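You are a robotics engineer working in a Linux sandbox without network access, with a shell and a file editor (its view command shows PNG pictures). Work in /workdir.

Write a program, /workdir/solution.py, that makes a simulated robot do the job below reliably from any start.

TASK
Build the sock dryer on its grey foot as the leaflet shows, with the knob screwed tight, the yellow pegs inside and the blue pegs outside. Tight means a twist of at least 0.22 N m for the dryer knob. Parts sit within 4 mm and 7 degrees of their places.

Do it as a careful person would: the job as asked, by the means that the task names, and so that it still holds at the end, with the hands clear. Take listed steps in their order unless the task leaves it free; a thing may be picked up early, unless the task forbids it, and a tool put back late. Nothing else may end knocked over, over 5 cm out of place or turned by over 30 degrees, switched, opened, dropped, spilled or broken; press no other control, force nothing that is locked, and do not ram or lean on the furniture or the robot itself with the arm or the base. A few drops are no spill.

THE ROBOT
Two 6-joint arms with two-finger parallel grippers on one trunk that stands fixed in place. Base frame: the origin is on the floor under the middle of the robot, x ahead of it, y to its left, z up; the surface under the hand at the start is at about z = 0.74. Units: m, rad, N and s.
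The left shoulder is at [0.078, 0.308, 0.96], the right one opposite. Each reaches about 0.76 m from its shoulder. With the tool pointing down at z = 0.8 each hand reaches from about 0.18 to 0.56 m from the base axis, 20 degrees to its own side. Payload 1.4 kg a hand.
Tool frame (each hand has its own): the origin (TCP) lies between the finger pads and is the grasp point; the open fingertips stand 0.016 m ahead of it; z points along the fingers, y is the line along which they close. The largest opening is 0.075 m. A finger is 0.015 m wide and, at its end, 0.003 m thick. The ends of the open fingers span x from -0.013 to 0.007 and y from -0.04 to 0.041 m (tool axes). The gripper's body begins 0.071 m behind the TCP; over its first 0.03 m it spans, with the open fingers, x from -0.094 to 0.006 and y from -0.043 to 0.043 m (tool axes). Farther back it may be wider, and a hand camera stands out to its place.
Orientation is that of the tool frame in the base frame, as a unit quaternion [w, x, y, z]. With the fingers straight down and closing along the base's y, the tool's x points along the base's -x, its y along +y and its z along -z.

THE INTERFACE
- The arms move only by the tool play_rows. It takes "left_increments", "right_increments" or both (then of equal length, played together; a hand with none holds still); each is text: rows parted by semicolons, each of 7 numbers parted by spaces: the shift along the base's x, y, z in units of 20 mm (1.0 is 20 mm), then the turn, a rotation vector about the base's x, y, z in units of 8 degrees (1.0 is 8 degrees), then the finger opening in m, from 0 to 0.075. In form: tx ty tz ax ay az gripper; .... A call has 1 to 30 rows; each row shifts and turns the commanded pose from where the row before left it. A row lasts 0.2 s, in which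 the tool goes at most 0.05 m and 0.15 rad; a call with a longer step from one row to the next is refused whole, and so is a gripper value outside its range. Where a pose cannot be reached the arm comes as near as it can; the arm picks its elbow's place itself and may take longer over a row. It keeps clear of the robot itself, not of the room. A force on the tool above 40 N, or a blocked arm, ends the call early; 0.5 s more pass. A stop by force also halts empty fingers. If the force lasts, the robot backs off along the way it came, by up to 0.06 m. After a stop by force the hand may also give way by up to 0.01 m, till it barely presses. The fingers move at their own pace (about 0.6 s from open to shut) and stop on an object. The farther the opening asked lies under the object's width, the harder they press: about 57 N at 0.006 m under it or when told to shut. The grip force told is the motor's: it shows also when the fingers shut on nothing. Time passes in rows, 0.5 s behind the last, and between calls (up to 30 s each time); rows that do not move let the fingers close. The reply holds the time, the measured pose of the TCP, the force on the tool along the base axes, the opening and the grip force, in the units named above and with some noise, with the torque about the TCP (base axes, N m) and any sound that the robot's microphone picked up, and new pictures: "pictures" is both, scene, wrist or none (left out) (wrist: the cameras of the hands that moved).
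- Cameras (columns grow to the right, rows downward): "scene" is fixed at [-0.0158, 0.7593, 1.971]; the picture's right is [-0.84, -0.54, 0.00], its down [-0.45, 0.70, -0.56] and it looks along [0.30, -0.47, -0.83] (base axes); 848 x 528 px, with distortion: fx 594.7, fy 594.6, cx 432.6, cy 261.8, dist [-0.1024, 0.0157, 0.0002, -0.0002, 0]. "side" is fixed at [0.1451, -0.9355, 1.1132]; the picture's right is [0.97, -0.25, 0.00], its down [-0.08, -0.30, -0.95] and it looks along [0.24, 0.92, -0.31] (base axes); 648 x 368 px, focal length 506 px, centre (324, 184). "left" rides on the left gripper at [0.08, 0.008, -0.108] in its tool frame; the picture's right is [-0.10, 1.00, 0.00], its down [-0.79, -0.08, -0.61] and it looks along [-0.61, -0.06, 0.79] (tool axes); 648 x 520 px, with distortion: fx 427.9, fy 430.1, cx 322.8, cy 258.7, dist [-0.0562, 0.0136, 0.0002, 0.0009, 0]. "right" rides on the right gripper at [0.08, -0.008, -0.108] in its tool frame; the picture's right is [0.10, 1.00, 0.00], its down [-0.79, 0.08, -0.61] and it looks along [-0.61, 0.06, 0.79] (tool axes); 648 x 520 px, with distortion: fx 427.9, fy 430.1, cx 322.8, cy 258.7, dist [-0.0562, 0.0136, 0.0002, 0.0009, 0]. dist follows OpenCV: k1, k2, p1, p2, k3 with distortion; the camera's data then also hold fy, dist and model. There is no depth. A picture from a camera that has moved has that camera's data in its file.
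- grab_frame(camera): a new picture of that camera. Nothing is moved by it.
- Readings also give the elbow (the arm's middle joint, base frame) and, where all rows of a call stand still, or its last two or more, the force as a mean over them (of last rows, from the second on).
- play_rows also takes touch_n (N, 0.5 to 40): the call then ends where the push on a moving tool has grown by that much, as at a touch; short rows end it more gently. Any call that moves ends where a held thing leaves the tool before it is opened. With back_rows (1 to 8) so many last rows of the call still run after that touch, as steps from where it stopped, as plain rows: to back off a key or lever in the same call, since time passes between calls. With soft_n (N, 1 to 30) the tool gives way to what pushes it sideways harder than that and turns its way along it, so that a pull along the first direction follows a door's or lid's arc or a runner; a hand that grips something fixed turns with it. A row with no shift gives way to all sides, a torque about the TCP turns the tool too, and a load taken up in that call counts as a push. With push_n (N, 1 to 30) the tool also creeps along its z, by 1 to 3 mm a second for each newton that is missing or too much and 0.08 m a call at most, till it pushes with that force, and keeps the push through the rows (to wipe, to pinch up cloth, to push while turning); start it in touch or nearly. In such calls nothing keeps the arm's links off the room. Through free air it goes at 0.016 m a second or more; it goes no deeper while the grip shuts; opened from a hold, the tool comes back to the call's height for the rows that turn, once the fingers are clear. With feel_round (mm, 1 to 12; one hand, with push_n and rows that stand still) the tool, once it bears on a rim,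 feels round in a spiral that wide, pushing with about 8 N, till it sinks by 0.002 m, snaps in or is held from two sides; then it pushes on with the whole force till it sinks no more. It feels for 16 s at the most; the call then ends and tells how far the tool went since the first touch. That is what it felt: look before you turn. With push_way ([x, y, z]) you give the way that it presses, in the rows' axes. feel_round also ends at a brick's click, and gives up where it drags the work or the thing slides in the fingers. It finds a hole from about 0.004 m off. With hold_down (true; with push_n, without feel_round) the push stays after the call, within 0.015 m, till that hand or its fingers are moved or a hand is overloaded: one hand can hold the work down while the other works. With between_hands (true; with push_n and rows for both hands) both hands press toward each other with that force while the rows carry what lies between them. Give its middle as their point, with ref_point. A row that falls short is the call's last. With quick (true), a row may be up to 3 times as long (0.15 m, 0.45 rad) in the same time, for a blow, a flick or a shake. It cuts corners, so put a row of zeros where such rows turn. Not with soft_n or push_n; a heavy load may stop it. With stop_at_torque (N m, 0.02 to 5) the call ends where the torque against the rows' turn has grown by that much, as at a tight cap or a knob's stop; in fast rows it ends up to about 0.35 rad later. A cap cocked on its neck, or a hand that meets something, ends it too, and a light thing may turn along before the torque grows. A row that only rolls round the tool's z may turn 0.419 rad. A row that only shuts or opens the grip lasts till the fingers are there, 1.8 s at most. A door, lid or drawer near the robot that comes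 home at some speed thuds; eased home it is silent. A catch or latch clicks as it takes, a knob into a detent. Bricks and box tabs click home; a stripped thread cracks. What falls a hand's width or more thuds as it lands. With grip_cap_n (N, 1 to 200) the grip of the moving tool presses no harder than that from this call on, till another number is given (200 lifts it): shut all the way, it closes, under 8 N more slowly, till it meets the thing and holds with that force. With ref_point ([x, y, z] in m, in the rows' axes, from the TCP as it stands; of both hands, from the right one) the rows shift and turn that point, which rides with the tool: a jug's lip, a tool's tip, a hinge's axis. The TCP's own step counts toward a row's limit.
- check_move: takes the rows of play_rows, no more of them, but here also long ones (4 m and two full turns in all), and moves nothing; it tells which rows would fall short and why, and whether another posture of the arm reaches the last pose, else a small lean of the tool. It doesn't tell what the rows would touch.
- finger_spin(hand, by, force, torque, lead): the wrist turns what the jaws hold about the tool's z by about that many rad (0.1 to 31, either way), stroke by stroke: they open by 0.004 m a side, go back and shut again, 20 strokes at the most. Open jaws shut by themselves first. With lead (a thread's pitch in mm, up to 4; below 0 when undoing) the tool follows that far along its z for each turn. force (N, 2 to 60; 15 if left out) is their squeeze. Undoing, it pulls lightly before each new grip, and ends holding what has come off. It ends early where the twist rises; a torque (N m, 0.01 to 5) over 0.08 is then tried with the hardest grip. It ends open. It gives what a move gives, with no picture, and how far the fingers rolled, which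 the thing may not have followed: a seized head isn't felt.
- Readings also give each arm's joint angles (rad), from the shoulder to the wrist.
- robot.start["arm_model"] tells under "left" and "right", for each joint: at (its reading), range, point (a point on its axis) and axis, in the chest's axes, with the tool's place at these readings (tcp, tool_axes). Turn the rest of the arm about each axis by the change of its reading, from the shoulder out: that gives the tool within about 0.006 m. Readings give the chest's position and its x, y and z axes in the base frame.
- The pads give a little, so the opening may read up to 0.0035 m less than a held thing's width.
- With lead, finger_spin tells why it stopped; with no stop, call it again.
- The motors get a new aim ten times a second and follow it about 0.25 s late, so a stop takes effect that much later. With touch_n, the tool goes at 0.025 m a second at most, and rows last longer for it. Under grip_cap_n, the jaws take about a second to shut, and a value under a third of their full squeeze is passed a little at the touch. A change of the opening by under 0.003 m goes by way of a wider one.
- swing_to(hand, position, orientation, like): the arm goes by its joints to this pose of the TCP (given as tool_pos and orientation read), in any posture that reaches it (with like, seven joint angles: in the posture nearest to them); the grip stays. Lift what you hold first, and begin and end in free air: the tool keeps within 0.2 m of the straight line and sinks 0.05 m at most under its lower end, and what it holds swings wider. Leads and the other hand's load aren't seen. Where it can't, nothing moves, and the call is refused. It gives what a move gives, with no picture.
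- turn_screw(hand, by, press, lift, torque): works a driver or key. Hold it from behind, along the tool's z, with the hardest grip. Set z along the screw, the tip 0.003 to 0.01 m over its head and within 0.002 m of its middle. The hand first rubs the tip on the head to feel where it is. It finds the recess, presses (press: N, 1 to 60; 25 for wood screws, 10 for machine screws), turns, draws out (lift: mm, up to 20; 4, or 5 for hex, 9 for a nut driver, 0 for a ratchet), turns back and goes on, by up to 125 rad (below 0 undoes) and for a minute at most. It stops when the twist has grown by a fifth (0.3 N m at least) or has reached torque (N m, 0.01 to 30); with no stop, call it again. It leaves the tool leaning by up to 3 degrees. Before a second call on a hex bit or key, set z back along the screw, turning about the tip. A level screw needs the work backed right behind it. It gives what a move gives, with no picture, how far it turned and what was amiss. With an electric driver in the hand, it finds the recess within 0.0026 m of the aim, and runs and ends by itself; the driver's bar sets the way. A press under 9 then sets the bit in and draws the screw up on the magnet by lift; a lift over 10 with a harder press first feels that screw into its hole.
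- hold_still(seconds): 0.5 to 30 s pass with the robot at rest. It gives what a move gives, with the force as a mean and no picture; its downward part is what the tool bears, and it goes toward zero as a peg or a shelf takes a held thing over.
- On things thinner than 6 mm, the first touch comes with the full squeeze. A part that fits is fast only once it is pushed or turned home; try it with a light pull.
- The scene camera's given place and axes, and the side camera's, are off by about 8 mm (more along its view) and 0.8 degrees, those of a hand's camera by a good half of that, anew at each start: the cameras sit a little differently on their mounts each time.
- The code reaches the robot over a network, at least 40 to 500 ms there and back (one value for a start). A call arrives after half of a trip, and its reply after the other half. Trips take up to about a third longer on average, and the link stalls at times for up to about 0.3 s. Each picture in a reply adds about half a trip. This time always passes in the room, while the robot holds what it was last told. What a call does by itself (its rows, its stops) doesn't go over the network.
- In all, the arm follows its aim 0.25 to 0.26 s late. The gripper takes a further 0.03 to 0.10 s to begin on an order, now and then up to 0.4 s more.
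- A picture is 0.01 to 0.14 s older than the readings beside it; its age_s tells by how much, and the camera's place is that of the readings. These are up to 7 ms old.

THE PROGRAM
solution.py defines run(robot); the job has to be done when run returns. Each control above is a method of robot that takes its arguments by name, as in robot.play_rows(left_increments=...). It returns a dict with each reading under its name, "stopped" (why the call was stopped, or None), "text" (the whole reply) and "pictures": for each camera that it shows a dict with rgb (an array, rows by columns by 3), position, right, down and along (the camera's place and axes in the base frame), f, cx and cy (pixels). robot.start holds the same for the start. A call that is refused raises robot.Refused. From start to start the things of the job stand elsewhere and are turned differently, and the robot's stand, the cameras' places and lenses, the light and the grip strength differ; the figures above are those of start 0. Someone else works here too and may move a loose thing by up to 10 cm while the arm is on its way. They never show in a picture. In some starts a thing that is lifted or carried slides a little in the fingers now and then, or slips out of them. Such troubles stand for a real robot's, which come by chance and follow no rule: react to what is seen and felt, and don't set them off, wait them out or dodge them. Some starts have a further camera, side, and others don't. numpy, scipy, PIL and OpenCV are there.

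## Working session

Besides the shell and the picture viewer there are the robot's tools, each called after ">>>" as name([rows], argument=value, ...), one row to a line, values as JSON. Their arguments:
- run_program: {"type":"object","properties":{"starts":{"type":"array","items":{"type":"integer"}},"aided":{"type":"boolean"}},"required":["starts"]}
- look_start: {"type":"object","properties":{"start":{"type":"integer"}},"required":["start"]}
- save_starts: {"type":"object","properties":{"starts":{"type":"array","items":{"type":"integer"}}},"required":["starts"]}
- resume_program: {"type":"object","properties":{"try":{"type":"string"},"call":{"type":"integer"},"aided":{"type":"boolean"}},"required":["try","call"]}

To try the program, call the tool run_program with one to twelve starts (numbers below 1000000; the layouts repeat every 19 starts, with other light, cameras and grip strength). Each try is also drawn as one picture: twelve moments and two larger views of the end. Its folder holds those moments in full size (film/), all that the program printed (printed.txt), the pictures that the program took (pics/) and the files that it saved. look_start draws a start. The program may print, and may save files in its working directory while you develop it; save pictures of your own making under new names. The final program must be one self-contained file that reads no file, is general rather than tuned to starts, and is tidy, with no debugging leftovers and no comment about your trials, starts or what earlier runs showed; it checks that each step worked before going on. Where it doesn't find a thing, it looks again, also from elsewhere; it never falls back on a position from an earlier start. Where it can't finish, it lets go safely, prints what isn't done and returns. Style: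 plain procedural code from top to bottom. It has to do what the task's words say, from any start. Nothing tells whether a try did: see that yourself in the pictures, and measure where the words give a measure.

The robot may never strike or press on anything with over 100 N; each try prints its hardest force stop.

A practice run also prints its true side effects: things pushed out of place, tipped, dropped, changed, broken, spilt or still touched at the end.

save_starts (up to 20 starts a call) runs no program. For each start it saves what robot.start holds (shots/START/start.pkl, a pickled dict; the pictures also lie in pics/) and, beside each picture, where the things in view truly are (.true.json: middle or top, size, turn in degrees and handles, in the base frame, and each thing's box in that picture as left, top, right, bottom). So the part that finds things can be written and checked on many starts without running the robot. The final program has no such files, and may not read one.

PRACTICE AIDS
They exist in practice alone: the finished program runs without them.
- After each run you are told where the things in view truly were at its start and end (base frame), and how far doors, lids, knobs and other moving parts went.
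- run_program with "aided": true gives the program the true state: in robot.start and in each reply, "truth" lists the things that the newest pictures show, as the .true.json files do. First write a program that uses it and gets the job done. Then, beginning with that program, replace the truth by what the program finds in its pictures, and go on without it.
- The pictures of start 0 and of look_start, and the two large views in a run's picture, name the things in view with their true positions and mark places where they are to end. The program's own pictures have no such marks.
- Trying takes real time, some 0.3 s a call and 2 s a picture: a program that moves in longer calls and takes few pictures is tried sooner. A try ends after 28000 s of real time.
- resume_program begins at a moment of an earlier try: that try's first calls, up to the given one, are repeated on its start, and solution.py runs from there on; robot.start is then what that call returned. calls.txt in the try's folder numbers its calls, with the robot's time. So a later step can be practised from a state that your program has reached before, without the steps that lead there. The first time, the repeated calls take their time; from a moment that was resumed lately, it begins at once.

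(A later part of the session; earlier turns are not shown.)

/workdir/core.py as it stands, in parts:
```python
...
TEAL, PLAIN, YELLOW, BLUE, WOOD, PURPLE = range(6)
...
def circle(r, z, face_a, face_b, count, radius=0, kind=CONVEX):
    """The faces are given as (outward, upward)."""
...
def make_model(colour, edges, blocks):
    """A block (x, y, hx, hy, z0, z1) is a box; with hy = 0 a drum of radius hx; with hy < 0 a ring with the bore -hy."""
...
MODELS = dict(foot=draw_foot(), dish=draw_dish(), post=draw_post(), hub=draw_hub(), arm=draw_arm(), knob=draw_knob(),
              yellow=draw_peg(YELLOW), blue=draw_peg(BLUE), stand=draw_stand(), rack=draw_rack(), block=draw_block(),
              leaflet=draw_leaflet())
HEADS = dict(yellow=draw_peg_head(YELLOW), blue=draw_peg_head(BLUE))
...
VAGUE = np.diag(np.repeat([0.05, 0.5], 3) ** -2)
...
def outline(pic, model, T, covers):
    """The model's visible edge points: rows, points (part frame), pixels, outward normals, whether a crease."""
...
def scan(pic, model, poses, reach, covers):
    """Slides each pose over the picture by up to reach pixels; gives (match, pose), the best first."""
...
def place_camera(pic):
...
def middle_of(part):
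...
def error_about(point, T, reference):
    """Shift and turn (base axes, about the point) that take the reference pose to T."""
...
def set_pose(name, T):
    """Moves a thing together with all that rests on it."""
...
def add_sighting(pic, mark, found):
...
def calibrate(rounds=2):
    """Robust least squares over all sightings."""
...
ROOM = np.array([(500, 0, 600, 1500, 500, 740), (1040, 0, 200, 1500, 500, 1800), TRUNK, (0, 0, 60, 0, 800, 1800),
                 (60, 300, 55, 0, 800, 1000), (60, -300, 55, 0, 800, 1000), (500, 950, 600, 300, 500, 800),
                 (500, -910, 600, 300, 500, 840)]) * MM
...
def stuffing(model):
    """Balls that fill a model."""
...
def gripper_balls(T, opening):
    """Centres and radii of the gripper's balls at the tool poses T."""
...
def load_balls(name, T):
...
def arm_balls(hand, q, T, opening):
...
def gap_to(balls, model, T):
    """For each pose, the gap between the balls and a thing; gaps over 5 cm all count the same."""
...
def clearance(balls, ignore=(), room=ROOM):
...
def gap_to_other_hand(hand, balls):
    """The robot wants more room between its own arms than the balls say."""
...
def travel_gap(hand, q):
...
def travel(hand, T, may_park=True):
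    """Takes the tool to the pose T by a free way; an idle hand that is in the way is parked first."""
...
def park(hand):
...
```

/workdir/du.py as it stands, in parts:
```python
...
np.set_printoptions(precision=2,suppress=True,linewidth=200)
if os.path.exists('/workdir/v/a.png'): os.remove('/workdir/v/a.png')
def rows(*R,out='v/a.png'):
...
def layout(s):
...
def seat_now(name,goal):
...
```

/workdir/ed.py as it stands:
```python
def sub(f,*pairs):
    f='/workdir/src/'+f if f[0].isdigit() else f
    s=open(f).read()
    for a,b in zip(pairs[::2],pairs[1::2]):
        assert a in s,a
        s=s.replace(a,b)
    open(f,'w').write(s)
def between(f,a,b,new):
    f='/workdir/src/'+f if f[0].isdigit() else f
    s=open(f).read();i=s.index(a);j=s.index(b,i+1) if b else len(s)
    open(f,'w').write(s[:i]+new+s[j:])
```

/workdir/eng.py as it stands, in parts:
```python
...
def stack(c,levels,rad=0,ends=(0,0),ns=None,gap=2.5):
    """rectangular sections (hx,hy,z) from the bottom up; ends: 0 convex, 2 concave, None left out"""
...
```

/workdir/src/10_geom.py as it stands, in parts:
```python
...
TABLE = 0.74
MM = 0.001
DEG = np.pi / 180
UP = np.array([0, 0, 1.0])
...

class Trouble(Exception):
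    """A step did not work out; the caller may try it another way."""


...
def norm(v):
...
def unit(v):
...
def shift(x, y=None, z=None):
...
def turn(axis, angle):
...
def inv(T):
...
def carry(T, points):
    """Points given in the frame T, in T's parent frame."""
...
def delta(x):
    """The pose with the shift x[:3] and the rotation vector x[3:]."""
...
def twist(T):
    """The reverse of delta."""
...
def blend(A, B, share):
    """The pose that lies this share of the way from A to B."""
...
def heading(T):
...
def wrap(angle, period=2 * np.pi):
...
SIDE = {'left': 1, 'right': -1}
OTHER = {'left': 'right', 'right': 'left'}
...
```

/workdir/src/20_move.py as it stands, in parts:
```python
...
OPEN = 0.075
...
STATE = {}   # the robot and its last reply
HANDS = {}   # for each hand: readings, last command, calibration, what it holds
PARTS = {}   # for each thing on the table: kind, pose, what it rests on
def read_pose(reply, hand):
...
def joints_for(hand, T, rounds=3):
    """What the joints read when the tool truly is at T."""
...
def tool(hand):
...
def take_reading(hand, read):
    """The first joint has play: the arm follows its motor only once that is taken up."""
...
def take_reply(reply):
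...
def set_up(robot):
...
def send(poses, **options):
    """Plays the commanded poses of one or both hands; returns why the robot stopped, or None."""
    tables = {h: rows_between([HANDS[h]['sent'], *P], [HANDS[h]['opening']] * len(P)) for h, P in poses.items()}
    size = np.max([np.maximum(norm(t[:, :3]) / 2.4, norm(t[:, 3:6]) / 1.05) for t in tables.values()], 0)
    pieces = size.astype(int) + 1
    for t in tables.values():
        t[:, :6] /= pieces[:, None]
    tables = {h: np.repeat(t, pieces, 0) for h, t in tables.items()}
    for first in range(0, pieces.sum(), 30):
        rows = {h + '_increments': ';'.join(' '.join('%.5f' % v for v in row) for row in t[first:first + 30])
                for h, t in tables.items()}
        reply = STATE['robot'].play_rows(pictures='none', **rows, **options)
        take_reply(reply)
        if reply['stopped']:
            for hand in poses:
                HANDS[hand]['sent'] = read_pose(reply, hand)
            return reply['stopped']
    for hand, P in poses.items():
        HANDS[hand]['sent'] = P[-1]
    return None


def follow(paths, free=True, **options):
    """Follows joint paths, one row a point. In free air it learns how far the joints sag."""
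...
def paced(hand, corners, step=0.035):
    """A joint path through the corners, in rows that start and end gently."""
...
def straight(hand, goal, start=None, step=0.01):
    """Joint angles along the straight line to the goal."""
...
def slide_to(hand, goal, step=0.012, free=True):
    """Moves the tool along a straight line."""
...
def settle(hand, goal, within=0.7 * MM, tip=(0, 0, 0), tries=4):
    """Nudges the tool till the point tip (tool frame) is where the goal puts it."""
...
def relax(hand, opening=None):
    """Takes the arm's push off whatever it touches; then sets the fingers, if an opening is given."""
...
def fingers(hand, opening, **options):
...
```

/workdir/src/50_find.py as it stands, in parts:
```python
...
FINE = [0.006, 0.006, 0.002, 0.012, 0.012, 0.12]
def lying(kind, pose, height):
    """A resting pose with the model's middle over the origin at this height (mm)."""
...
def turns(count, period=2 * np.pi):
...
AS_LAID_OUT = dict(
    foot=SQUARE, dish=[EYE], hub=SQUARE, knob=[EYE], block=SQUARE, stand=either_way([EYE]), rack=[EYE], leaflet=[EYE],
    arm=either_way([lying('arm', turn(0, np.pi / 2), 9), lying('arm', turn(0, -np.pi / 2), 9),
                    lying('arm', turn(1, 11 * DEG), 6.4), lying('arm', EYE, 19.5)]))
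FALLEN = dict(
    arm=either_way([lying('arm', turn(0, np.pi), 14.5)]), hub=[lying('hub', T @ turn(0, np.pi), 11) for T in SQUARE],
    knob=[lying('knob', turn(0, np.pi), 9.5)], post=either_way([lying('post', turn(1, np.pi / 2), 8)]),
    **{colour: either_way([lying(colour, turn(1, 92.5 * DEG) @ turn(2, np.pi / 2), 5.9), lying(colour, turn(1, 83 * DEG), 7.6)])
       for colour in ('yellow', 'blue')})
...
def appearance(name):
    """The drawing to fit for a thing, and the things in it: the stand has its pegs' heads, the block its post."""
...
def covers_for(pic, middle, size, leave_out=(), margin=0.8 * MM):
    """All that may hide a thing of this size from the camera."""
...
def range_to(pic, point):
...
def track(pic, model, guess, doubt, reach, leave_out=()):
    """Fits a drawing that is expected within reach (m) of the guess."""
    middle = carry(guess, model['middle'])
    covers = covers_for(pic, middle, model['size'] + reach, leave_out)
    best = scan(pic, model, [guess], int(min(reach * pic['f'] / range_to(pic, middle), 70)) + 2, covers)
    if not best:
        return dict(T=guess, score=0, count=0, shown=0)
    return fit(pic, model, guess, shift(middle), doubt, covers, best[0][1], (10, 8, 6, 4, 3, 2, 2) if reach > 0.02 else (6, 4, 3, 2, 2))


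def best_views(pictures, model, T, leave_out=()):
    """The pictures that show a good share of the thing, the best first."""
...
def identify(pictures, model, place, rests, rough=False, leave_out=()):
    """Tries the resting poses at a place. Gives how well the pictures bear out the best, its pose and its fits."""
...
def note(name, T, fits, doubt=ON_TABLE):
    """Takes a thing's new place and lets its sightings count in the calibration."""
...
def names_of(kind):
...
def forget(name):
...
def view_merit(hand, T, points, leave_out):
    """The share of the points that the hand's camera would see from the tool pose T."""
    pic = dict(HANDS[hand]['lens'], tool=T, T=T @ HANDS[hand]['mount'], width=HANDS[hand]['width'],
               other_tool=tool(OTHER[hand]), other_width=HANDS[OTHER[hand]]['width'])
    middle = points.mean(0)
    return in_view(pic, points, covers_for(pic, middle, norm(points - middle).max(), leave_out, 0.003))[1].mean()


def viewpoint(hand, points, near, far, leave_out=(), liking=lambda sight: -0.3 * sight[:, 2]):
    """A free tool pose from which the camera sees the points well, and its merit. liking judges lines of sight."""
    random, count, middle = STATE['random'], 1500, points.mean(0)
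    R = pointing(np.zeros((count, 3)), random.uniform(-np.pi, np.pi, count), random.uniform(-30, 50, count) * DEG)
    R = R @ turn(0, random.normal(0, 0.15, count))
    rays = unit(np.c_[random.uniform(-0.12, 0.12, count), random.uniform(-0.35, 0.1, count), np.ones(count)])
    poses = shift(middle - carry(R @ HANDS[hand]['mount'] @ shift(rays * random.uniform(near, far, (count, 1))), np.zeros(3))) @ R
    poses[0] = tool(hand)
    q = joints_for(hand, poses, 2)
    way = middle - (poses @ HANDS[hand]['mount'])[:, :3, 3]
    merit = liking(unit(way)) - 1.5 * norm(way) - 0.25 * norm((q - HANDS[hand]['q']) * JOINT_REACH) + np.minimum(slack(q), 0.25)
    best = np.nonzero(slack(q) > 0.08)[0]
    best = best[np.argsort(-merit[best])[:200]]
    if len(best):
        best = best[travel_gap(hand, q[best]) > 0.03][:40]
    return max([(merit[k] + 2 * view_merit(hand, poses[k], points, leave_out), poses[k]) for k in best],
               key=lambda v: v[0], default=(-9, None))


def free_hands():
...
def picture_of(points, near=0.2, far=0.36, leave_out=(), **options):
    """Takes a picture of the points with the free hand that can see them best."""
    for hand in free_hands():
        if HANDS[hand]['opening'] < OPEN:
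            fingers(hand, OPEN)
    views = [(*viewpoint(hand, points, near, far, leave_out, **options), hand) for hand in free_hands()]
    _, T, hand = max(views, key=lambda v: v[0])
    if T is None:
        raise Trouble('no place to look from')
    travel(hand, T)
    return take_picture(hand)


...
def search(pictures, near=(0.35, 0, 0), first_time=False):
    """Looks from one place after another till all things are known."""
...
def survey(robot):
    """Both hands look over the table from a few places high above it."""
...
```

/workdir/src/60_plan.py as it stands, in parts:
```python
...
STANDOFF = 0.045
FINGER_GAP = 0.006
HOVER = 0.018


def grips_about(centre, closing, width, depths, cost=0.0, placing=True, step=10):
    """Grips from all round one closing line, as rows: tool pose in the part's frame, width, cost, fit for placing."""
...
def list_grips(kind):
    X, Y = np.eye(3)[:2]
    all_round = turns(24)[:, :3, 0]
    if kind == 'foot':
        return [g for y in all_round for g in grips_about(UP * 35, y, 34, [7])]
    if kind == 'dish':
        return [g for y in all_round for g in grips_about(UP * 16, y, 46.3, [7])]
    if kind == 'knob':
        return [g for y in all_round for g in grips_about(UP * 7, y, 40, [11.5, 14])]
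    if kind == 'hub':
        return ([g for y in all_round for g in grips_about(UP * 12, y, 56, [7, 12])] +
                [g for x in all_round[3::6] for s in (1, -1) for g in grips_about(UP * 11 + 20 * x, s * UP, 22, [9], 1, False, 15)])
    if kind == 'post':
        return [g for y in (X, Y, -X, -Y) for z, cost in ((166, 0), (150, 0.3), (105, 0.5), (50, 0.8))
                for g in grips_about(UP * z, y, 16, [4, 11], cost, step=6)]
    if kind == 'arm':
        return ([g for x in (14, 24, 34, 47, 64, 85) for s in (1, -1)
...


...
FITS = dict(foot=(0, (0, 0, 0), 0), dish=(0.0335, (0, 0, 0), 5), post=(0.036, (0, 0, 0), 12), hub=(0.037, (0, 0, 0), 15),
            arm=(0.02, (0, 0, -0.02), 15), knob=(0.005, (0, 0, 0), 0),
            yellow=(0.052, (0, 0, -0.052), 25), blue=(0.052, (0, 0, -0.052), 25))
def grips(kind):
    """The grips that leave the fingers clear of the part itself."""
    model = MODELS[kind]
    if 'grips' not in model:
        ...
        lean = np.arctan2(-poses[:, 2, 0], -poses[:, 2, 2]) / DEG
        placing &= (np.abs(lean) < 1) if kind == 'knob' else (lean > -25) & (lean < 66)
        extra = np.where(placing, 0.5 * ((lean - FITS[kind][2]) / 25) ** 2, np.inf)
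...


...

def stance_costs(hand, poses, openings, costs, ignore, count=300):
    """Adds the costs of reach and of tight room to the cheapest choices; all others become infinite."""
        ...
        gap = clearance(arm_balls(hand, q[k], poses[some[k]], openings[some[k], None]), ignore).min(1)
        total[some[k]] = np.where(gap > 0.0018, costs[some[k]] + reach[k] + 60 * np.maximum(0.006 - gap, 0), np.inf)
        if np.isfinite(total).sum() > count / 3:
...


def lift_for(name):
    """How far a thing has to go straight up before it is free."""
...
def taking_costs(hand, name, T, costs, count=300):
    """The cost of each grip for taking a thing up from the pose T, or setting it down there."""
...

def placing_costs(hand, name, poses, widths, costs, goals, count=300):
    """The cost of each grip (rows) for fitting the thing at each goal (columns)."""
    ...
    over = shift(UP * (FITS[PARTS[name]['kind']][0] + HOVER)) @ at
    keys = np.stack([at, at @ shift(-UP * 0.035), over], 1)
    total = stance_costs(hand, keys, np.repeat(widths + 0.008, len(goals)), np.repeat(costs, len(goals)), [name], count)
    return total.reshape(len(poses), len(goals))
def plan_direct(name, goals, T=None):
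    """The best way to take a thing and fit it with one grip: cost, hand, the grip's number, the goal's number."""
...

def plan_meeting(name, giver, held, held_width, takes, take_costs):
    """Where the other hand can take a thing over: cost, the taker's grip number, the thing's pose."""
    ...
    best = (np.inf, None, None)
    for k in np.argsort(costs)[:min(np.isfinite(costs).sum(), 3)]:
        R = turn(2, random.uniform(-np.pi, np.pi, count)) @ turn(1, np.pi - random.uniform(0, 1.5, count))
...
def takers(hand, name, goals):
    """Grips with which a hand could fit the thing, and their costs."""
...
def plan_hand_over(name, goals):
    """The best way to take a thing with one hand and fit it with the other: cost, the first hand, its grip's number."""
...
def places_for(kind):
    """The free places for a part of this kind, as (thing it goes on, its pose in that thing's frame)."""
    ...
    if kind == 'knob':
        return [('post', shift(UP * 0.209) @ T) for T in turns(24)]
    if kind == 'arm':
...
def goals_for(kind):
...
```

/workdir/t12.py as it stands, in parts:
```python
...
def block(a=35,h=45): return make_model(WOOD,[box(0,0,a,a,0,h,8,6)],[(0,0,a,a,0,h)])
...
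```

```bash
cd /workdir
python - <<'E'
from ed import *
sub('60_plan.py',"grips_about(UP * 7, y, 40, [11.5, 14])","grips_about(UP * 8, y, 40, [11.5, 13])",
"placing &= (np.abs(lean) < 1) if kind == 'knob' else (lean > -25) & (lean < 66)","placing &= (lean > -25) & (lean < 66)",
"knob=(0.005, (0, 0, 0), 0)","knob=(0.005, (0, 0, 0), 20)",
"return [('post', shift(UP * 0.209) @ T) for T in turns(24)]","return [('hub', shift(UP * 0.032) @ T) for T in turns(24)]",
"""    keys = np.stack([at, at @ shift(-UP * 0.035), over], 1)
""","""    keys = [at, at @ shift(-UP * 0.035), over]
    if PARTS[name]['kind'] == 'knob':
        keys += [goals[0] @ turn(2, -angle) @ inv(goals[0]) @ at for angle in (STROKE / 2, STROKE)]
    keys = np.stack(keys, 1)
""","HOVER = 0.018\n","HOVER = 0.016\nSTROKE = 110 * DEG\n")
sub('50_find.py',"T=T @ HANDS[hand]['mount'], width=HANDS[hand]['width'],","T=T @ HANDS[hand]['mount'], width=OPEN,",
"""        best = best[travel_gap(hand, q[best]) > 0.03][:40]
""","""        balls = arm_balls(hand, q[best], poses[best], OPEN)
        best = best[np.minimum(clearance(balls), gap_to_other_hand(hand, balls)) > 0.028][:40]
""",
"""    for hand in free_hands():
        if HANDS[hand]['opening'] < OPEN:
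            fingers(hand, OPEN)
    views""","    views",
"""    travel(hand, T)
    return take_picture(hand)
""","""    if norm(twist(inv(tool(hand)) @ T)) > 0.01:
        travel(hand, T)
    if HANDS[hand]['opening'] < OPEN:
        fingers(hand, OPEN)
    return take_picture(hand)
""")
sub('10_geom.py','''class Trouble(Exception):
    """A step did not work out; the caller may try it another way."""
''','''class Trouble(Exception):
    """A step did not work out; the caller may try it another way."""
''')
sub('20_move.py',"""        if reply['stopped']:
            for hand in poses:
                HANDS[hand]['sent'] = read_pose(reply, hand)
            return reply['stopped']
    for hand, P in poses.items():
        HANDS[hand]['sent'] = P[-1]
    return None
""","""        for hand, t in tables.items():
            H = HANDS[hand]
            for row in t[first:first + 30]:
                H['sent'] = shift(H['sent'][:3, 3] + 0.02 * row[:3]) @ delta(np.r_[0, 0, 0, 8 * DEG * row[3:6]]) @ shift(-H['sent'][:3, 3]) @ H['sent']
            if reply['stopped']:
                H['sent'] = read_pose(reply, hand)
        for hand, H in HANDS.items():
            if has_slipped(hand):
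                raise Trouble('the %s slipped out of the %s hand' % (H['holds'], hand))
        if reply['stopped']:
            return reply['stopped']
    return None


def has_slipped(hand):
    H = HANDS[hand]
    return H['holds'] and H['opening'] == 0 and H['width'] < H['held_width'] - 0.005
""")
E
cat > src/70_handle.py <<'E'


# ---------------------------------------------------------------- taking things

IN_GRIP = [0.006, 0.0007, 0.006, 0.015, 0.25, 0.025]


def observe(pic, name, doubt=FINE, reach=0.008, guess=None):
    model, within = appearance(name)
    return track(pic, model, PARTS[name]['T'] if guess is None else guess, doubt, reach, within)


def look(hand):
    """A new picture; the things at rest in it refine the calibration."""
    pic = take_picture(hand)
    for name, part in PARTS.items():
        if part['mark'] and name != 'leaflet' and range_to(pic, middle_of(part)) < 0.45:
            model, within = appearance(name)
            if best_views([pic], model, part['T'], within):
                found = observe(pic, name)
                if found['score'] > 0.62 and found['count'] > 40 and found['strain'] < 2.5:
                    add_sighting(pic, part['mark'], found)
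    calibrate(1)
    return place_camera(pic)


def locate(pic, name):
    """Where a loose thing lies, from a close picture. If it isn't there any more, it is searched for."""
    part = PARTS[name]
    anchor = part['on'] or name
    guesses = [PARTS[anchor]['T'] @ turn(2, yaw * DEG) for yaw in ((0, 22, 45, 68) if name in ('foot', 'hub') else (0,))]
    doubt = FINE if anchor != name or part['mark'] else [0.006] * 3 + [0.1] * 3
    found = max((observe(pic, anchor, doubt, guess=T) for T in guesses), key=lambda f: f['count'])
    if found['score'] < 0.72 and anchor == name:
        rests = AS_LAID_OUT.get(part['kind'], []) + FALLEN.get(part['kind'], [])
        middle = middle_of(part)
        place = shift([*middle[:2], level_at(middle)]) @ turn(2, long_heading(name))
        _, T, fits = identify([pic], part['model'], place, rests, leave_out=[name])
        if T is not None and fits[0][1]['score'] > found['score'] + 0.08:
            found = fits[0][1]
            note(name, T, fits)
    if found['score'] < 0.45:
        place = middle_of(part)
        forget(anchor)
        search([pic], place)
        raise Trouble('the %s is not where it was' % name)
    if anchor == name:
        return found['T']
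    set_pose(anchor, found['T'])
    own = track(pic, HEADS.get(part['kind'], part['model']), part['T'], [0.001] * 3 + [0.015] * 3, 0.002, [name, anchor])
    return own['T'] if own['score'] > 0.5 else part['T']


def level_at(point):
    """The height of the table there, or of the dish's floor."""
    dish = PARTS['dish']['T'] if 'dish' in PARTS else shift(UP)
    inside = 0.02 < norm((point - dish[:3, 3])[:2]) < 0.11 and point[2] > dish[2, 3]
    return dish[2, 3] + 0.0032 if inside else TABLE


def long_heading(name):
    axis = PARTS[name]['T'][:3, 0 if PARTS[name]['kind'] in ('arm', 'hub', 'foot', 'knob', 'dish') else 2]
    return np.arctan2(axis[1], axis[0])


def close_on(hand, name, at, grip, width):
    """Goes from the standoff to the pose 'at', shuts the fingers and checks that they have the thing."""
    H = HANDS[hand]
    stopped = slide_to(hand, at @ shift(-UP * 0.016))
    settle(hand, at @ shift(-UP * 0.016), 1.5 * MM, tries=2)
    stopped = stopped or slide_to(hand, at, 0.008, free=False)
    if not stopped and norm((tool(hand) - at)[:3, 3]) < 0.006:
        settle(hand, at, 1.1 * MM, tries=3)
        off = twist(inv(at) @ tool(hand))
        fingers(hand, 0)
        if -0.004 < H['width'] - width < 0.0025:
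            H.update(holds=name, held_width=H['width'], grasp=inv(grip @ delta(off * [1, 0, 1, 0, 1, 0])))
            PARTS[name].update(state='held', came_from=(PARTS[name]['T'], PARTS[name]['on']), on=None, mark=None)
            take_reading(hand, H['motors'])
            return
    relax(hand, width + 2 * FINGER_GAP)
    slide_to(hand, tool(hand) @ shift(-UP * STANDOFF))
    raise Trouble('could not grip the ' + name)


def set_opening(hand, opening):
    if abs(HANDS[hand]['opening'] - opening) > 0.001:
        fingers(hand, opening)


def take(hand, name, number):
    """Grips a thing at rest with the grip of that number."""
    part, table = PARTS[name], grips(PARTS[name]['kind'])
    grip, width = table['pose'][number], table['width'][number]
    planned = part['T']
    if HANDS[hand]['opening'] > width + 2 * FINGER_GAP:
        set_opening(hand, width + 2 * FINGER_GAP)
    travel(hand, planned @ grip @ shift(-UP * STANDOFF))
    set_opening(hand, width + 2 * FINGER_GAP)
    T = locate(look(hand), name)
    moved = error_about(middle_of(part), T, planned)
    if norm(moved[:3]) > 0.008 or norm(moved[3:]) > 9 * DEG:
        if part['on'] is None:
            note(name, T, [])
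        raise Trouble('the %s lies otherwise than thought' % name)
    set_pose(name, T)
    try:
        close_on(hand, name, T @ grip, grip, width)
    except Trouble:
        part['failed'] = part.get('failed', 0) + 0.5 * (np.abs(table['pose'] - grip).max((1, 2)) < 0.2)
        raise


def take_up(hand, name, number):
    lift = lift_for(name)
    take(hand, name, number)
    slide_to(hand, shift(UP * lift) @ tool(hand), 0.008, free=False)
    see_held(take_picture(hand))


def see_held(pic):
    """Measures how the thing sits in the fingers; it may have slid or swung in them."""
    H = HANDS[pic['hand']]
    name, pad = H['holds'], pic['tool'] @ shift(UP * 0.008)
    model, guess = PARTS[name]['model'], pic['tool'] @ H['grasp']
    covers = covers_for(pic, carry(guess, model['middle']), model['size'], [name], 0)
    found = dict(score=0, count=0)
    for swings, reach in (([0], 8), (np.arange(-45, 46, 5), 50)):
        starts = scan(pic, model, [pad @ turn(1, swing * DEG) @ inv(pad) @ guess for swing in swings], reach, covers)
        fits = [fit(pic, model, guess, pad, np.multiply(IN_GRIP, [reach / 8, 1] * 2 + [reach / 8, 1]) if reach == 8 else
                    [0.02, 0.0007, 0.02, 0.015, 0.7, 0.025], covers, start, (8, 6, 4, 3, 2, 2)) for _, start in starts[:3]]
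        found = max([found] + fits, key=lambda f: f['score'] * min(f['count'], 60) - (reach > 8) * 3 * (f is not found))
        if found['score'] > 0.62:
            break
    if found['score'] < 0.3:
        raise Trouble('cannot see the %s in the fingers' % name)
    H['grasp'] = inv(pic['tool']) @ found['T']
    PARTS[name]['T'] = found['T']
    return found


def let_go(hand, state, on=None, back=0.035):
    """Opens the fingers a little and draws them back."""
    H = HANDS[hand]
    relax(hand)
    PARTS[H['holds']].update(state=state, on=on)
    H['holds'] = None
    fingers(hand, H['held_width'] + 0.0095)
    slide_to(hand, tool(hand) @ shift(-UP * back), 0.01)


def hand_over(giver, goals):
    """Passes the held thing to the other hand, which grips it so that it can fit it."""
    H, taker = HANDS[giver], OTHER[giver]
    name = H['holds']
    table = grips(PARTS[name]['kind'])
    takes, costs = takers(taker, name, goals)
    _, number, T = plan_meeting(name, giver, inv(H['grasp']), H['held_width'], takes, costs, 6) if len(takes) else (0, None, None)
    if number is None:
        raise Trouble('no way to hand the %s over' % name)
    grip, width = table['pose'][number], table['width'][number]
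    travel(giver, T @ inv(H['grasp']))
    if HANDS[taker]['opening'] > width + 2 * FINGER_GAP:
        set_opening(taker, width + 2 * FINGER_GAP)
    see_held(take_picture(giver))
    travel(taker, PARTS[name]['T'] @ grip @ shift(-UP * STANDOFF))
    set_opening(taker, width + 2 * FINGER_GAP)
    found = observe(take_picture(taker), name, [0.004] * 3 + [0.025] * 3, 0.012)
    if found['score'] < 0.4:
        raise Trouble('the %s hand cannot see the %s' % (taker, name))
    close_on(taker, name, found['T'] @ grip, grip, width)
    H['holds'] = None
    fingers(giver, H['held_width'] + 2 * FINGER_GAP)
    slide_to(giver, tool(giver) @ shift(-UP * STANDOFF))
    see_held(take_picture(taker))
    return taker


# ---------------------------------------------------------------- fitting things

WATCHED = ('post', 'yellow', 'blue', 'knob')


def spread_at(found, point):
    """The uncertainty of a fit, as shift and turn about the point in base axes."""
    R, arm = found['axes'][:3, :3], point - found['axes'][:3, 3]
    move = np.block([[R, np.cross(R.T, arm).T], [0 * R, R]])
    return move @ found['spread'] @ move.T


def tip_of(name):
    return carry(PARTS[name]['T'], FITS[PARTS[name]['kind']][1])


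def align(hand, on, pictures):
    """Corrects the pose of the thing 'on' relative to the held one, from pictures that show both."""
    name = HANDS[hand]['holds']
    weights, sums = np.diag([0.02] * 3 + [0.3] * 3) ** 2, np.zeros(6)
    for pic in pictures:
        held = see_held(pic) if pic['hand'] == hand else observe(pic, name, [0.004] * 3 + [0.015] * 3, 0.01)
        if held['score'] < 0.4:
            continue
        change = held['T'] @ inv(PARTS[name]['T'])
        tip = tip_of(name)
        aim = observe(pic, on, [0.005, 0.005, 0.002, 0.02, 0.02, 0.06], 0.008, change @ PARTS[on]['T'])
        STATE['aligned'].append((pic, name, held, on, aim))
        if aim['score'] < 0.4 or aim['count'] < 18:
            continue
        sight = unit(tip - pic['T'][:3, 3])
        noise = np.diag(np.repeat([0.1 * MM, 0.005], 3) ** 2)
        noise[:3, :3] += np.outer(sight, sight) * (0.7 * MM) ** 2
        weight = np.linalg.inv(spread_at(held, tip) + spread_at(aim, tip) + noise)
        weights, sums = weights + weight, sums + weight @ error_about(tip, inv(change) @ aim['T'], PARTS[on]['T'])
    tip = tip_of(name)
    set_pose(on, shift(tip) @ delta(np.linalg.solve(weights, sums)) @ shift(-tip) @ PARTS[on]['T'])
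    return sums.any()


def watch(hand, on, seat):
    """A picture of the place where the held thing goes in, by the other hand and from another side."""
    name = HANDS[hand]['holds']
    depth, tip, _ = FITS[PARTS[name]['kind']]
    mouth = carry(PARTS[on]['T'] @ seat, UP * depth + tip)
    points = np.vstack([carry(PARTS[n]['T'], PARTS[n]['model']['edges'][:, :3]) for n in (name, on)])
    points = points[np.argsort(norm(points - mouth))[:160:2]]
    first = unit((mouth - (tool(hand) @ HANDS[hand]['mount'])[:3, 3]) * [1, 1, 0])
    return picture_of(points, 0.16, 0.26, [name, on], liking=lambda sight: -np.abs(sight @ first) - 1.5 * np.abs(sight[:, 2] + 0.6))


def press(hand, T, step=0.003):
    """Aims the soft arm at a pose that may lie a little inside what it meets."""
    path = straight(hand, T, step=step)[1:]
    return follow({hand: [*path, path[-1]]}, free=False)


def sway(hand, T, axes, sizes):
    """Keeps aiming at T while the aim goes round, as far along x and y of the axes as the sizes say."""
    share = np.linspace(0, 1, 27)[1:]
    radius = np.minimum(np.minimum(1.6 * share, 1), 8 * (1 - share))
    offsets = np.c_[np.cos(15 * share), np.sin(15 * share), 0 * share] * radius[:, None] * [*sizes, 0]
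    return follow({hand: joints_for(hand, shift(offsets @ axes[:3, :3].T) @ T)}, free=False)


def choose_place(hand):
    """The free place that the hand can best reach with its present grip, or None."""
    H = HANDS[hand]
    kind, grip = PARTS[H['holds']]['kind'], inv(H['grasp'])
    table = grips(kind)
    if not np.isfinite(table['placing'][np.abs(table['pose'] - grip)[:, :3].dot([1, 1, 1, 20]).sum(1).argmin()]):
        return None
    costs = placing_costs(hand, H['holds'], grip[None], np.array([H['held_width']]), np.zeros(1), goals_for(kind), least=-0.001)[0]
    return places_for(kind)[costs.argmin()] if np.isfinite(costs.min()) else None


def put_in(hand, on, seat):
    """Brings the held thing over its place, lines it up by sight and lowers it till it has entered."""
    H = HANDS[hand]
    name = H['holds']
    kind = PARTS[name]['kind']
    depth, tip, _ = FITS[kind]

    def at(height):
        return PARTS[on]['T'] @ seat @ shift(UP * height) @ inv(H['grasp'])

    def offset():
        return carry(inv(PARTS[on]['T'] @ seat), tip_of(name)) - tip

    def line_up():
        STATE['aligned'] = []
        pictures = [take_picture(hand)]
        align(hand, on, pictures)
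        if kind in WATCHED:
            align(hand, on, pictures + [watch(hand, on, seat)])

    travel(hand, at(depth + HOVER))
    line_up()
    for attempt in range(8):
        settle(hand, at(depth + 0.005), 0.8 * MM, carry(H['grasp'], tip), 2)
        line_up()
        seen = offset()
        settle(hand, at(depth + 0.003), 0.45 * MM, carry(H['grasp'], tip), 3)
        before = offset()
        press(hand, at(max(depth - 0.011, -0.004)))
        print('  peck', name, hand[0], (seen / MM).round(1), (before / MM).round(1), (offset() / MM).round(1), [int(100 * f['score']) for a in STATE['aligned'] for f in (a[2], a[4])])
        if kind == 'knob':
            return
        if offset()[2] > depth - 0.005 and attempt:
            sway(hand, at(depth - 0.011), PARTS[on]['T'] @ seat, (0.001, 0.004) if kind in HEADS else (0.004, 0.004))
            print('  sway', (offset() / MM).round(1))
        if offset()[2] < depth - 0.005:
            for over in (0.005, 0.012, 0.022):
                press(hand, at(-over), 0.004)
                print('  press', over, (offset() / MM).round(1), STATE['reply'].get('sounds', ''), end='')
                if offset()[2] > 0.0015 and over > 0.005:
                    sway(hand, at(-over), PARTS[on]['T'] @ seat, (0.003, 0.003))
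                    print('  sway', (offset() / MM).round(1), end='')
                if offset()[2] < 0.0015:
                    print()
                    return
            print()
        slide_to(hand, at(depth + 0.005), 0.006)
    slide_to(hand, at(depth + HOVER))
    raise Trouble('the %s does not go in' % name)
E
cat > src/80_job.py <<'E'


# ---------------------------------------------------------------- making room

BEST_SITE = np.array([0.295, 0.025])
DRYER_ROOM = make_model(TEAL, [MODELS['dish']['edges'][:, :14]], [(0, 0, 119, 0, 18, 33), (0, 0, 70, 0, 0, 18), (0, 0, 12, 0, 33, 232)])
SMALL = ('arm', 'hub', 'knob')


def way_gap(name, sites):
    """For each site, the gap between a thing and the foot on its way there, and between it and the dish there."""
    foot, part = PARTS['foot']['T'][:3, 3], PARTS[name]
    ways = shift(foot + np.linspace(0, 1, 9)[:, None, None] * (sites - foot))
    gaps = gap_to(load_balls('foot', ways), part['model'], part['T'])
    balls = stuffing(DRYER_ROOM)
    return np.where(gaps[1:].min(0) < gaps[0] - 0.001, gaps[1:].min(0), 0.05), gap_to((sites[:, None] + balls[:, :3], balls[:, 3]), part['model'], part['T'])


def choose_site():
    """Where the dryer is built: both hands must reach its top, and the dish needs room."""
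    sites = np.mgrid[0.29:0.4:0.01, -0.04:0.14:0.01, TABLE:TABLE + 0.5].reshape(3, -1).T
    costs = norm((sites[:, :2] - BEST_SITE) * [60, 30])
    for name, part in PARTS.items():
        if name != 'foot' and part['on'] is None:
            way, room = way_gap(name, sites)
            if part['kind'] in SMALL:
                costs += 0.5 * ((way < 0.012) | (room < 0.022))
            else:
                costs += 400 * np.maximum(0.012 - way, 0) + (name != 'dish') * 400 * np.maximum(0.014 - room, 0)
    return sites[costs.argmin()]


def move_aside(name, site):
    """Lays a small part on a free spot, well clear of the dryer and of the foot's way."""
    part, table, random = PARTS[name], grips(PARTS[name]['kind']), STATE['random']
    middle = middle_of(part) * [1, 1, 0]
    rest = part['T']
    if part['kind'] == 'arm' and rest[2, 2] > 0.995:
        rest = shift(middle + UP * TABLE) @ turn(2, heading(rest)) @ lying('arm', turn(1, 11 * DEG), 6.4)
    places = random.uniform([0.24, -0.48, 0], [0.55, 0.5, 0], (900, 3))
    spots = shift(places) @ turn(2, random.uniform(-1.2, 1.2, len(places))) @ shift(-middle) @ rest
    balls = load_balls(name, spots)
    foot = PARTS['foot']['T'][:3, 3]
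    gap = np.min([clearance(balls, [name], ROOM[1:]), gap_to(balls, DRYER_ROOM, shift(site))] +
                 [gap_to(balls, MODELS['foot'], shift(p)) for p in np.linspace(foot, site, 5)], 0)
    liking = 4 * norm(places - middle) + 3 * np.maximum(places[:, 0] - 0.42, 0) + 60 * (0.05 - gap)
    spots = spots[np.argsort(liking)[:min((gap > 0.02).sum(), 25)]]
    best = (np.inf, None, None, None)
    for hand in SIDE:
        costs = taking_costs(hand, name, part['T'], table['cost'] + part.get('failed', 0))
        for rank, spot in enumerate(spots[:25 * np.isfinite(costs).any()]):
            if costs.min() + 0.05 * rank < best[0]:
                total = taking_costs(hand, name, spot, costs, 60) + 0.05 * rank
                best = min(best, (total.min(), hand, total.argmin(), spot), key=lambda b: b[0])
    _, hand, number, spot = best
    if hand is None:
        raise Trouble('no room for the ' + name)
    take_up(hand, name, number)
    set_down(hand, spot)


def set_down(hand, spot):
    H = HANDS[hand]
    name = H['holds']
    travel(hand, shift(UP * 0.035) @ spot @ inv(H['grasp']))
    slide_to(hand, shift(UP * 0.006) @ spot @ inv(H['grasp']))
    press(hand, shift(-UP * 0.003) @ spot @ inv(H['grasp']))
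    let_go(hand, 'loose', back=STANDOFF)
    note(name, spot, [])
    note(name, locate(take_picture(hand), name), [])


def slide_foot(site):
    """The foot is too heavy to lift; it is drawn over the table by its boss, and turned square to the robot."""
    table, start = grips('foot'), PARTS['foot']['T']
    goal = shift(site) @ turn(2, heading(start) - wrap(heading(start), np.pi / 2))
    best = (np.inf, None, None)
    for hand in SIDE:
        costs = table['cost'] + table['placing'] + 0.2 * (hand == 'right') + PARTS['foot'].get('failed', 0)
        for share in (0, 0.5, 1):
            costs = taking_costs(hand, 'foot', blend(start, goal, share), costs, 600)
        best = min(best, (costs.min(), hand, costs.argmin()), key=lambda b: b[0])
    _, hand, number = best
    if hand is None:
        raise Trouble('cannot reach the foot')
    take(hand, 'foot', number)
    target = goal @ inv(HANDS[hand]['grasp'])
    if gap_to_other_hand(hand, gripper_balls(target, OPEN)) < 0.045:
        park(OTHER[hand])
    aim = shift(UP * 0.004) @ target
    follow({hand: paced(hand, straight(hand, aim), 0.008)}, free=False)
    for _ in range(3):
        miss = error_about(target[:3, 3], target, tool(hand)) * [1, 1, 0, 0, 0, 1]
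        print('  foot', (miss * [1e3, 1e3, 1e3, 57, 57, 57]).round(1), STATE['reply'][hand + '_ft_force'])
        if norm(miss[:3]) < 0.005 and abs(miss[5]) < 3 * DEG:
            break
        pulled = shift(aim[:3, 3]) @ delta(np.clip(miss, -0.15, 0.15) * 0.9) @ shift(-aim[:3, 3]) @ aim
        if norm((pulled - tool(hand))[:3, 3]) > 0.05:
            break
        follow({hand: paced(hand, straight(hand, pulled, aim), 0.004)}, free=False)
        aim = pulled
    let_go(hand, 'loose', back=STANDOFF)
    T = PARTS['foot']['T']
    note('foot', shift([*T[:2, 3], TABLE]) @ turn(2, heading(T)), [])
    set_opening(hand, OPEN)
    locate(look(hand), 'foot')


def make_room():
    """One move toward a clear site with the foot on it; tells whether all is ready."""
    site, foot = STATE.setdefault('site', choose_site()), PARTS['foot']['T']
    placed = norm(foot[:3, 3] - site) < 0.011 and abs(wrap(heading(foot), np.pi / 2)) < 7 * DEG
    for name, part in PARTS.items():
        if part['kind'] in SMALL:
            way, room = way_gap(name, (foot[:3, 3] if placed else site)[None])
            if way[0] < 0.012 or room[0] < (0.012 if placed else 0.022):
                move_aside(name, site)
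                return False
    if not placed:
        slide_foot(site)
    return placed


# ---------------------------------------------------------------- the job

def fetch(kind):
    """Takes up the part of this kind that is easiest to fit; gives the hand."""
    loose = [name for name in names_of(kind) if PARTS[name]['state'] == 'loose']
    goals = goals_for(kind)
    cost, hand, number, _, name = min([(*plan_direct(name, goals), name) for name in loose], key=lambda p: p[0])
    for other in loose if cost > 3.5 else []:
        cost, hand, number, name = min((cost, hand, number, name), (*plan_hand_over(other, goals), other), key=lambda p: p[0])
        if np.isfinite(cost):
            break
    if hand is None:
        raise Trouble('no way to take up the ' + kind)
    print('take', name, hand, '%.1f' % cost)
    take_up(hand, name, number)
    return hand


def fit_one(kind):
    """Fits one more part of this kind, going on from whatever a hand holds."""
    hand = next((hand for hand in SIDE if HANDS[hand]['holds']), None) or fetch(kind)
    place = choose_place(hand)
    if place is None:
        hand = hand_over(hand, goals_for(kind))
        place = choose_place(hand)
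    if place is None:
        raise Trouble('cannot reach the place of the ' + kind)
    on, seat = place
    name = HANDS[hand]['holds']
    put_in(hand, on, seat)
    if kind == 'knob':
        screw(hand, on, seat)
    else:
        let_go(hand, 'fitted', on)
    set_pose(name, PARTS[on]['T'] @ seat)
    return True


def screw(hand, on, seat):
    raise SystemExit


def recover():
    """After a trouble: a thing that has left the fingers is searched for."""
    for hand, H in HANDS.items():
        if has_slipped(hand):
            name, H['holds'] = H['holds'], None
            place = middle_of(PARTS[name])
            forget(name)
            search([], place)


def attempt(step, *arguments):
    """Repeats a step till it reports that it is done."""
    troubles = 0
    while troubles < 5:
        try:
            if troubles:
                recover()
            if step(*arguments):
                return
        except Trouble as trouble:
            print('trying again:', trouble)
            troubles += 1
    raise Trouble('gave up')


STEPS = ['dish', 'post', 'hub'] + ['arm'] * 4 + ['knob'] + ['yellow'] * 4 + ['blue'] * 4
E
python - <<'E'
import sys;sys.path.insert(0,'/workdir')
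from ed import *
sub('60_plan.py',"def stance_costs(hand, poses, openings, costs, ignore, count=300):","def stance_costs(hand, poses, openings, costs, ignore, count=300, least=0.0018):",
"np.where(gap > 0.0018, costs[some[k]]","np.where(gap > least, costs[some[k]]",
"def placing_costs(hand, name, poses, widths, costs, goals, count=300):","def placing_costs(hand, name, poses, widths, costs, goals, count=300, least=0.0018):",
"np.repeat(costs, len(goals)), [name], count)","np.repeat(costs, len(goals)), [name], count, least)",
"def plan_meeting(name, giver, held, held_width, takes, take_costs):","def plan_meeting(name, giver, held, held_width, takes, take_costs, tries=3):",
"[:min(np.isfinite(costs).sum(), 3)]","[:min(np.isfinite(costs).sum(), tries)]")
sub('70_handle.py',"np.multiply(IN_GRIP, [reach / 8, 1] * 2 + [reach / 8, 1]) if reach == 8 else\n                    [0.02, 0.0007, 0.02, 0.015, 0.7, 0.025], covers","doubt, covers",
"for swings, reach in (([0], 8), (np.arange(-45, 46, 5), 50)):","for swings, reach, doubt in (([0], 8, IN_GRIP), (np.arange(-45, 46, 5), 50, SLID_IN_GRIP)):",
"IN_GRIP = [0.006, 0.0007, 0.006, 0.015, 0.25, 0.025]\n","IN_GRIP = [0.003, 0.0007, 0.003, 0.015, 0.1, 0.025]\nSLID_IN_GRIP = [0.02, 0.0007, 0.02, 0.015, 0.7, 0.025]\n",
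"weights, sums = np.diag([0.02] * 3 + [0.3] * 3) ** 2, np.zeros(6)","weights, sums = VAGUE, np.zeros(6)")
E
cat > x_dev.py <<'E'
import pickle,time,os,traceback,builtins
RESUME=None
STOP=99
np.set_printoptions(precision=1,suppress=True,linewidth=200)
_LOG=open('log.txt','w',buffering=1);_N=[0];_P=[0];_CUR={}
def print(*a,end='\n'):
    builtins.print(*a,end=end,file=_LOG)
def say(*a): builtins.print(*a);print(*a)
class _Robot:
    def __init__(s,r): s.r=r;s.start=r.start;s.Refused=r.Refused
    def __getattr__(s,k):
        def f(**kw):
            _N[0]+=1;r=getattr(s.r,k)(**kw)
            if r.get('stopped'): print('  [%d stopped: %s]'%(_N[0],r['stopped']))
            for key in r:
                if 'sound' in key and r[key]: print('  [%d %s]'%(_N[0],r[key]))
            if r.get('truth'): _CUR['truth']=r['truth']
            return r
        return f
def _overlay():
    p=_CUR.pop('pic',None)
    if p is None: return
    im=cv2.resize((255*(p['rgb'][...,::-1]/255.)**0.75).astype(np.uint8),None,fx=2,fy=2,interpolation=cv2.INTER_CUBIC);t=''
    for key,(uv,cr,sc) in p.pop('drawn',{}).items():
        t+=' %s%d'%(key,sc*100)
        for u,c in zip(uv,cr): cv2.circle(im,tuple((((u+.5)*2-.5)*16).astype(int)),16,(0,200,255) if c else (0,0,255),-1,cv2.LINE_AA,4)
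    im=im[::-1,::-1].copy();cv2.putText(im,'%d'%p['n']+t,(4,30),0,1,(0,255,255),2);cv2.imwrite('o%04d.jpg'%p['n'],im,[1,88])
_take=take_picture;_fit=fit;_OPEN=[]
def take_picture(hand,pic=None):
    while len(_OPEN)>1: _CUR['pic']=_OPEN.pop(0);_overlay()
    p=_take(hand,pic);p['n']=_N[0];_OPEN.append(p);_P[0]+=1
    return p
def fit(pic,model,guess,axes,doubt,covers,start=None,spans=(6,4,3,2,2)):
    f=_fit(pic,model,guess,axes,doubt,covers,start,spans)
    if f['count'] and any(pic is p for p in _OPEN):
        key=next((k for k,m in list(MODELS.items())+list(HEADS.items()) if np.array_equal(m['blocks'],model['blocks'])),'f')[:3]+('' if len(model['blocks'])!=2 or model['colour']!=PLAIN else '%d'%(carry(guess,model['middle'])[:2].sum()*25%10))
        _,_,uv,_,cr=outline(pic,model,f['T'],covers);pic.setdefault('drawn',{})[key]=(uv,cr,f['score'])
    return f
def checkpoint(k):
    S={a:b for a,b in STATE.items() if a not in('robot','aligned','reply')};H={h:dict(v,lens={a:b for a,b in v['lens'].items() if a not in('layers','drawn')}) for h,v in HANDS.items()}
    pickle.dump((k,_N[0],S,H,{n:dict(p,model=None) for n,p in PARTS.items()}),open('cp%d.pkl'%_N[0],'wb'));print('== step',k,(['room']+STEPS+['end'])[k],'call',_N[0],'pics',_P[0],'cpu %.0f'%time.process_time())
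def restore(robot,f):
    k,_N[0],S,H,A=pickle.load(open(f,'rb'));STATE.update(S,robot=robot);HANDS.update(H);PARTS.update({n:dict(p,model=MODELS[p['kind']]) for n,p in A.items()});take_reply(robot.start) if 'left_tool_pos' in robot.start else 0;return k
def run(robot):
    robot=_Robot(robot);k=0
    try:
        if RESUME: k=restore(robot,RESUME)
        else:
            set_up(robot);survey(robot);print({n:(int(p['support']*100),*(middle_of(p)[:2]*1000).astype(int).tolist()) for n,p in PARTS.items() if 'support' in p})
        for k in range(k,min(len(STEPS)+1,STOP)):
            checkpoint(k)
            attempt(make_room) if k==0 else attempt(fit_one,STEPS[k-1])
        k+=1;checkpoint(k)
        for h in SIDE: park(h)
    except BaseException as e:
        print(traceback.format_exc());say('ended:',repr(e)[:200])
    say('step',k,'calls',_N[0],'cpu %.0f'%time.process_time())
    while _OPEN: _CUR['pic']=_OPEN.pop(0);_overlay()
E
python build.py x_dev.py; cat > t19.py <<'E'
from du import *
for s in range(19):
    try: layout(s)
    except AssertionError as e: print(e);continue
    if 'foot' not in PARTS: continue
    t0=time.time();site=choose_site();block=[n for n,p in PARTS.items() if p['kind'] in SMALL and (lambda w:w[0][0]<.012 or w[1][0]<.022)(way_gap(n,site[None]))]
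    line=[]
    PARTS['foot']['T']=shift(site)
    for n in block: del PARTS[n]
    for kind in ['dish','post','hub']+['arm']*len(names_of('arm')):
        loose=[n for n in names_of(kind) if PARTS[n]['state']=='loose']
        if not loose: line.append(kind+'?');break
        G=goals_for(kind);b=min([(*plan_direct(n,G),n) for n in loose],key=lambda b:b[0])
        if b[1]: line.append('%s:%.1f%s'%(kind[0],b[0],b[1][0]));seat_now(b[4],b[3]);continue
        c=plan_hand_over(loose[0],G);line.append('%s:H%.1f%s'%(kind[0],c[0],(c[1] or 'X')[0]));seat_now(loose[0],0)
    print(s,site[:2],block,' '.join(line),'%.0fs'%(time.time()-t0))
E
python t19.py
```

```text
2112 lines
0 [0.29 0.02] ['arm3'] d:0.3l p:0.5l h:0.7l a:0.3r a:0.4r a:H1.7l 3s
1 [0.29 0.02] ['arm3'] d:0.3l p:0.5l h:0.5l a:0.3r a:1.0r a:H1.7r 2s
2 [0.29 0.02] ['arm2'] d:0.3l p:0.5l h:0.5l a:0.3r a:HinfX a:H1.8r 2s
3 [0.29 0.  ] [] d:0.3l p:0.2l h:1.1l a:0.4l a:HinfX a:H1.3l a:H3.4r 4s
4 [0.29 0.02] ['arm1', 'arm3'] d:0.3l p:0.3l h:0.7l a:0.3r a:H1.3r 2s
5 [0.29 0.03] ['arm1'] d:0.3l p:0.5l h:0.5l a:0.3l a:0.5r a:H1.5l 2s
6 [0.29 0.03] [] d:0.3l p:0.7l h:0.9l a:0.5r a:H2.1r a:H1.5l a:H1.6r 5s
7 [0.29 0.02] [] d:0.3l p:0.5l h:0.7l a:HinfX a:H1.6l a:H2.2r a:HinfX 3s
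8 [0.29 0.02] ['arm0', 'arm3'] d:0.3l p:0.3l h:0.5l a:0.3r a:0.5r 1s
9 [0.29 0.02] [] d:0.3l p:0.2l h:0.5l a:0.3r a:H2.1r a:H1.3r a:H2.0l 4s
10 [0.29 0.02] [] d:0.3l p:0.2l h:0.5l a:0.3l a:H1.2r a:H2.2r a:H2.1r 4s
11 [0.29 0.02] ['hub'] d:0.3l p:0.2l hub? 0s
12 [0.29 0.02] ['arm0'] d:0.3l p:0.2l h:0.5l a:0.3r a:H1.7r a:HinfX 2s
13 [0.29 0.02] ['arm1'] d:0.3l p:0.7l h:2.0l a:0.3r a:0.5r a:2.2r 1s
14 [0.29 0.02] ['arm0'] d:0.3l p:0.2l h:0.5l a:HinfX a:H1.9r a:H1.4r 4s
15 [0.29 0.02] ['hub', 'arm0', 'arm1'] d:0.3l p:0.2l hub? 0s
16 [0.29 0.02] ['arm1'] d:0.3l p:0.5l h:0.5l a:0.4r a:0.5r a:H2.0r 2s
17 [0.29 0.02] [] d:0.3l p:0.2l h:0.5l a:0.3r a:H1.4r a:H1.7r a:H1.3r 3s
18 [0.29 0.04] ['arm3'] d:0.3l p:0.3l h:0.5l a:0.3r a:H1.2r a:H1.5r 4s
```

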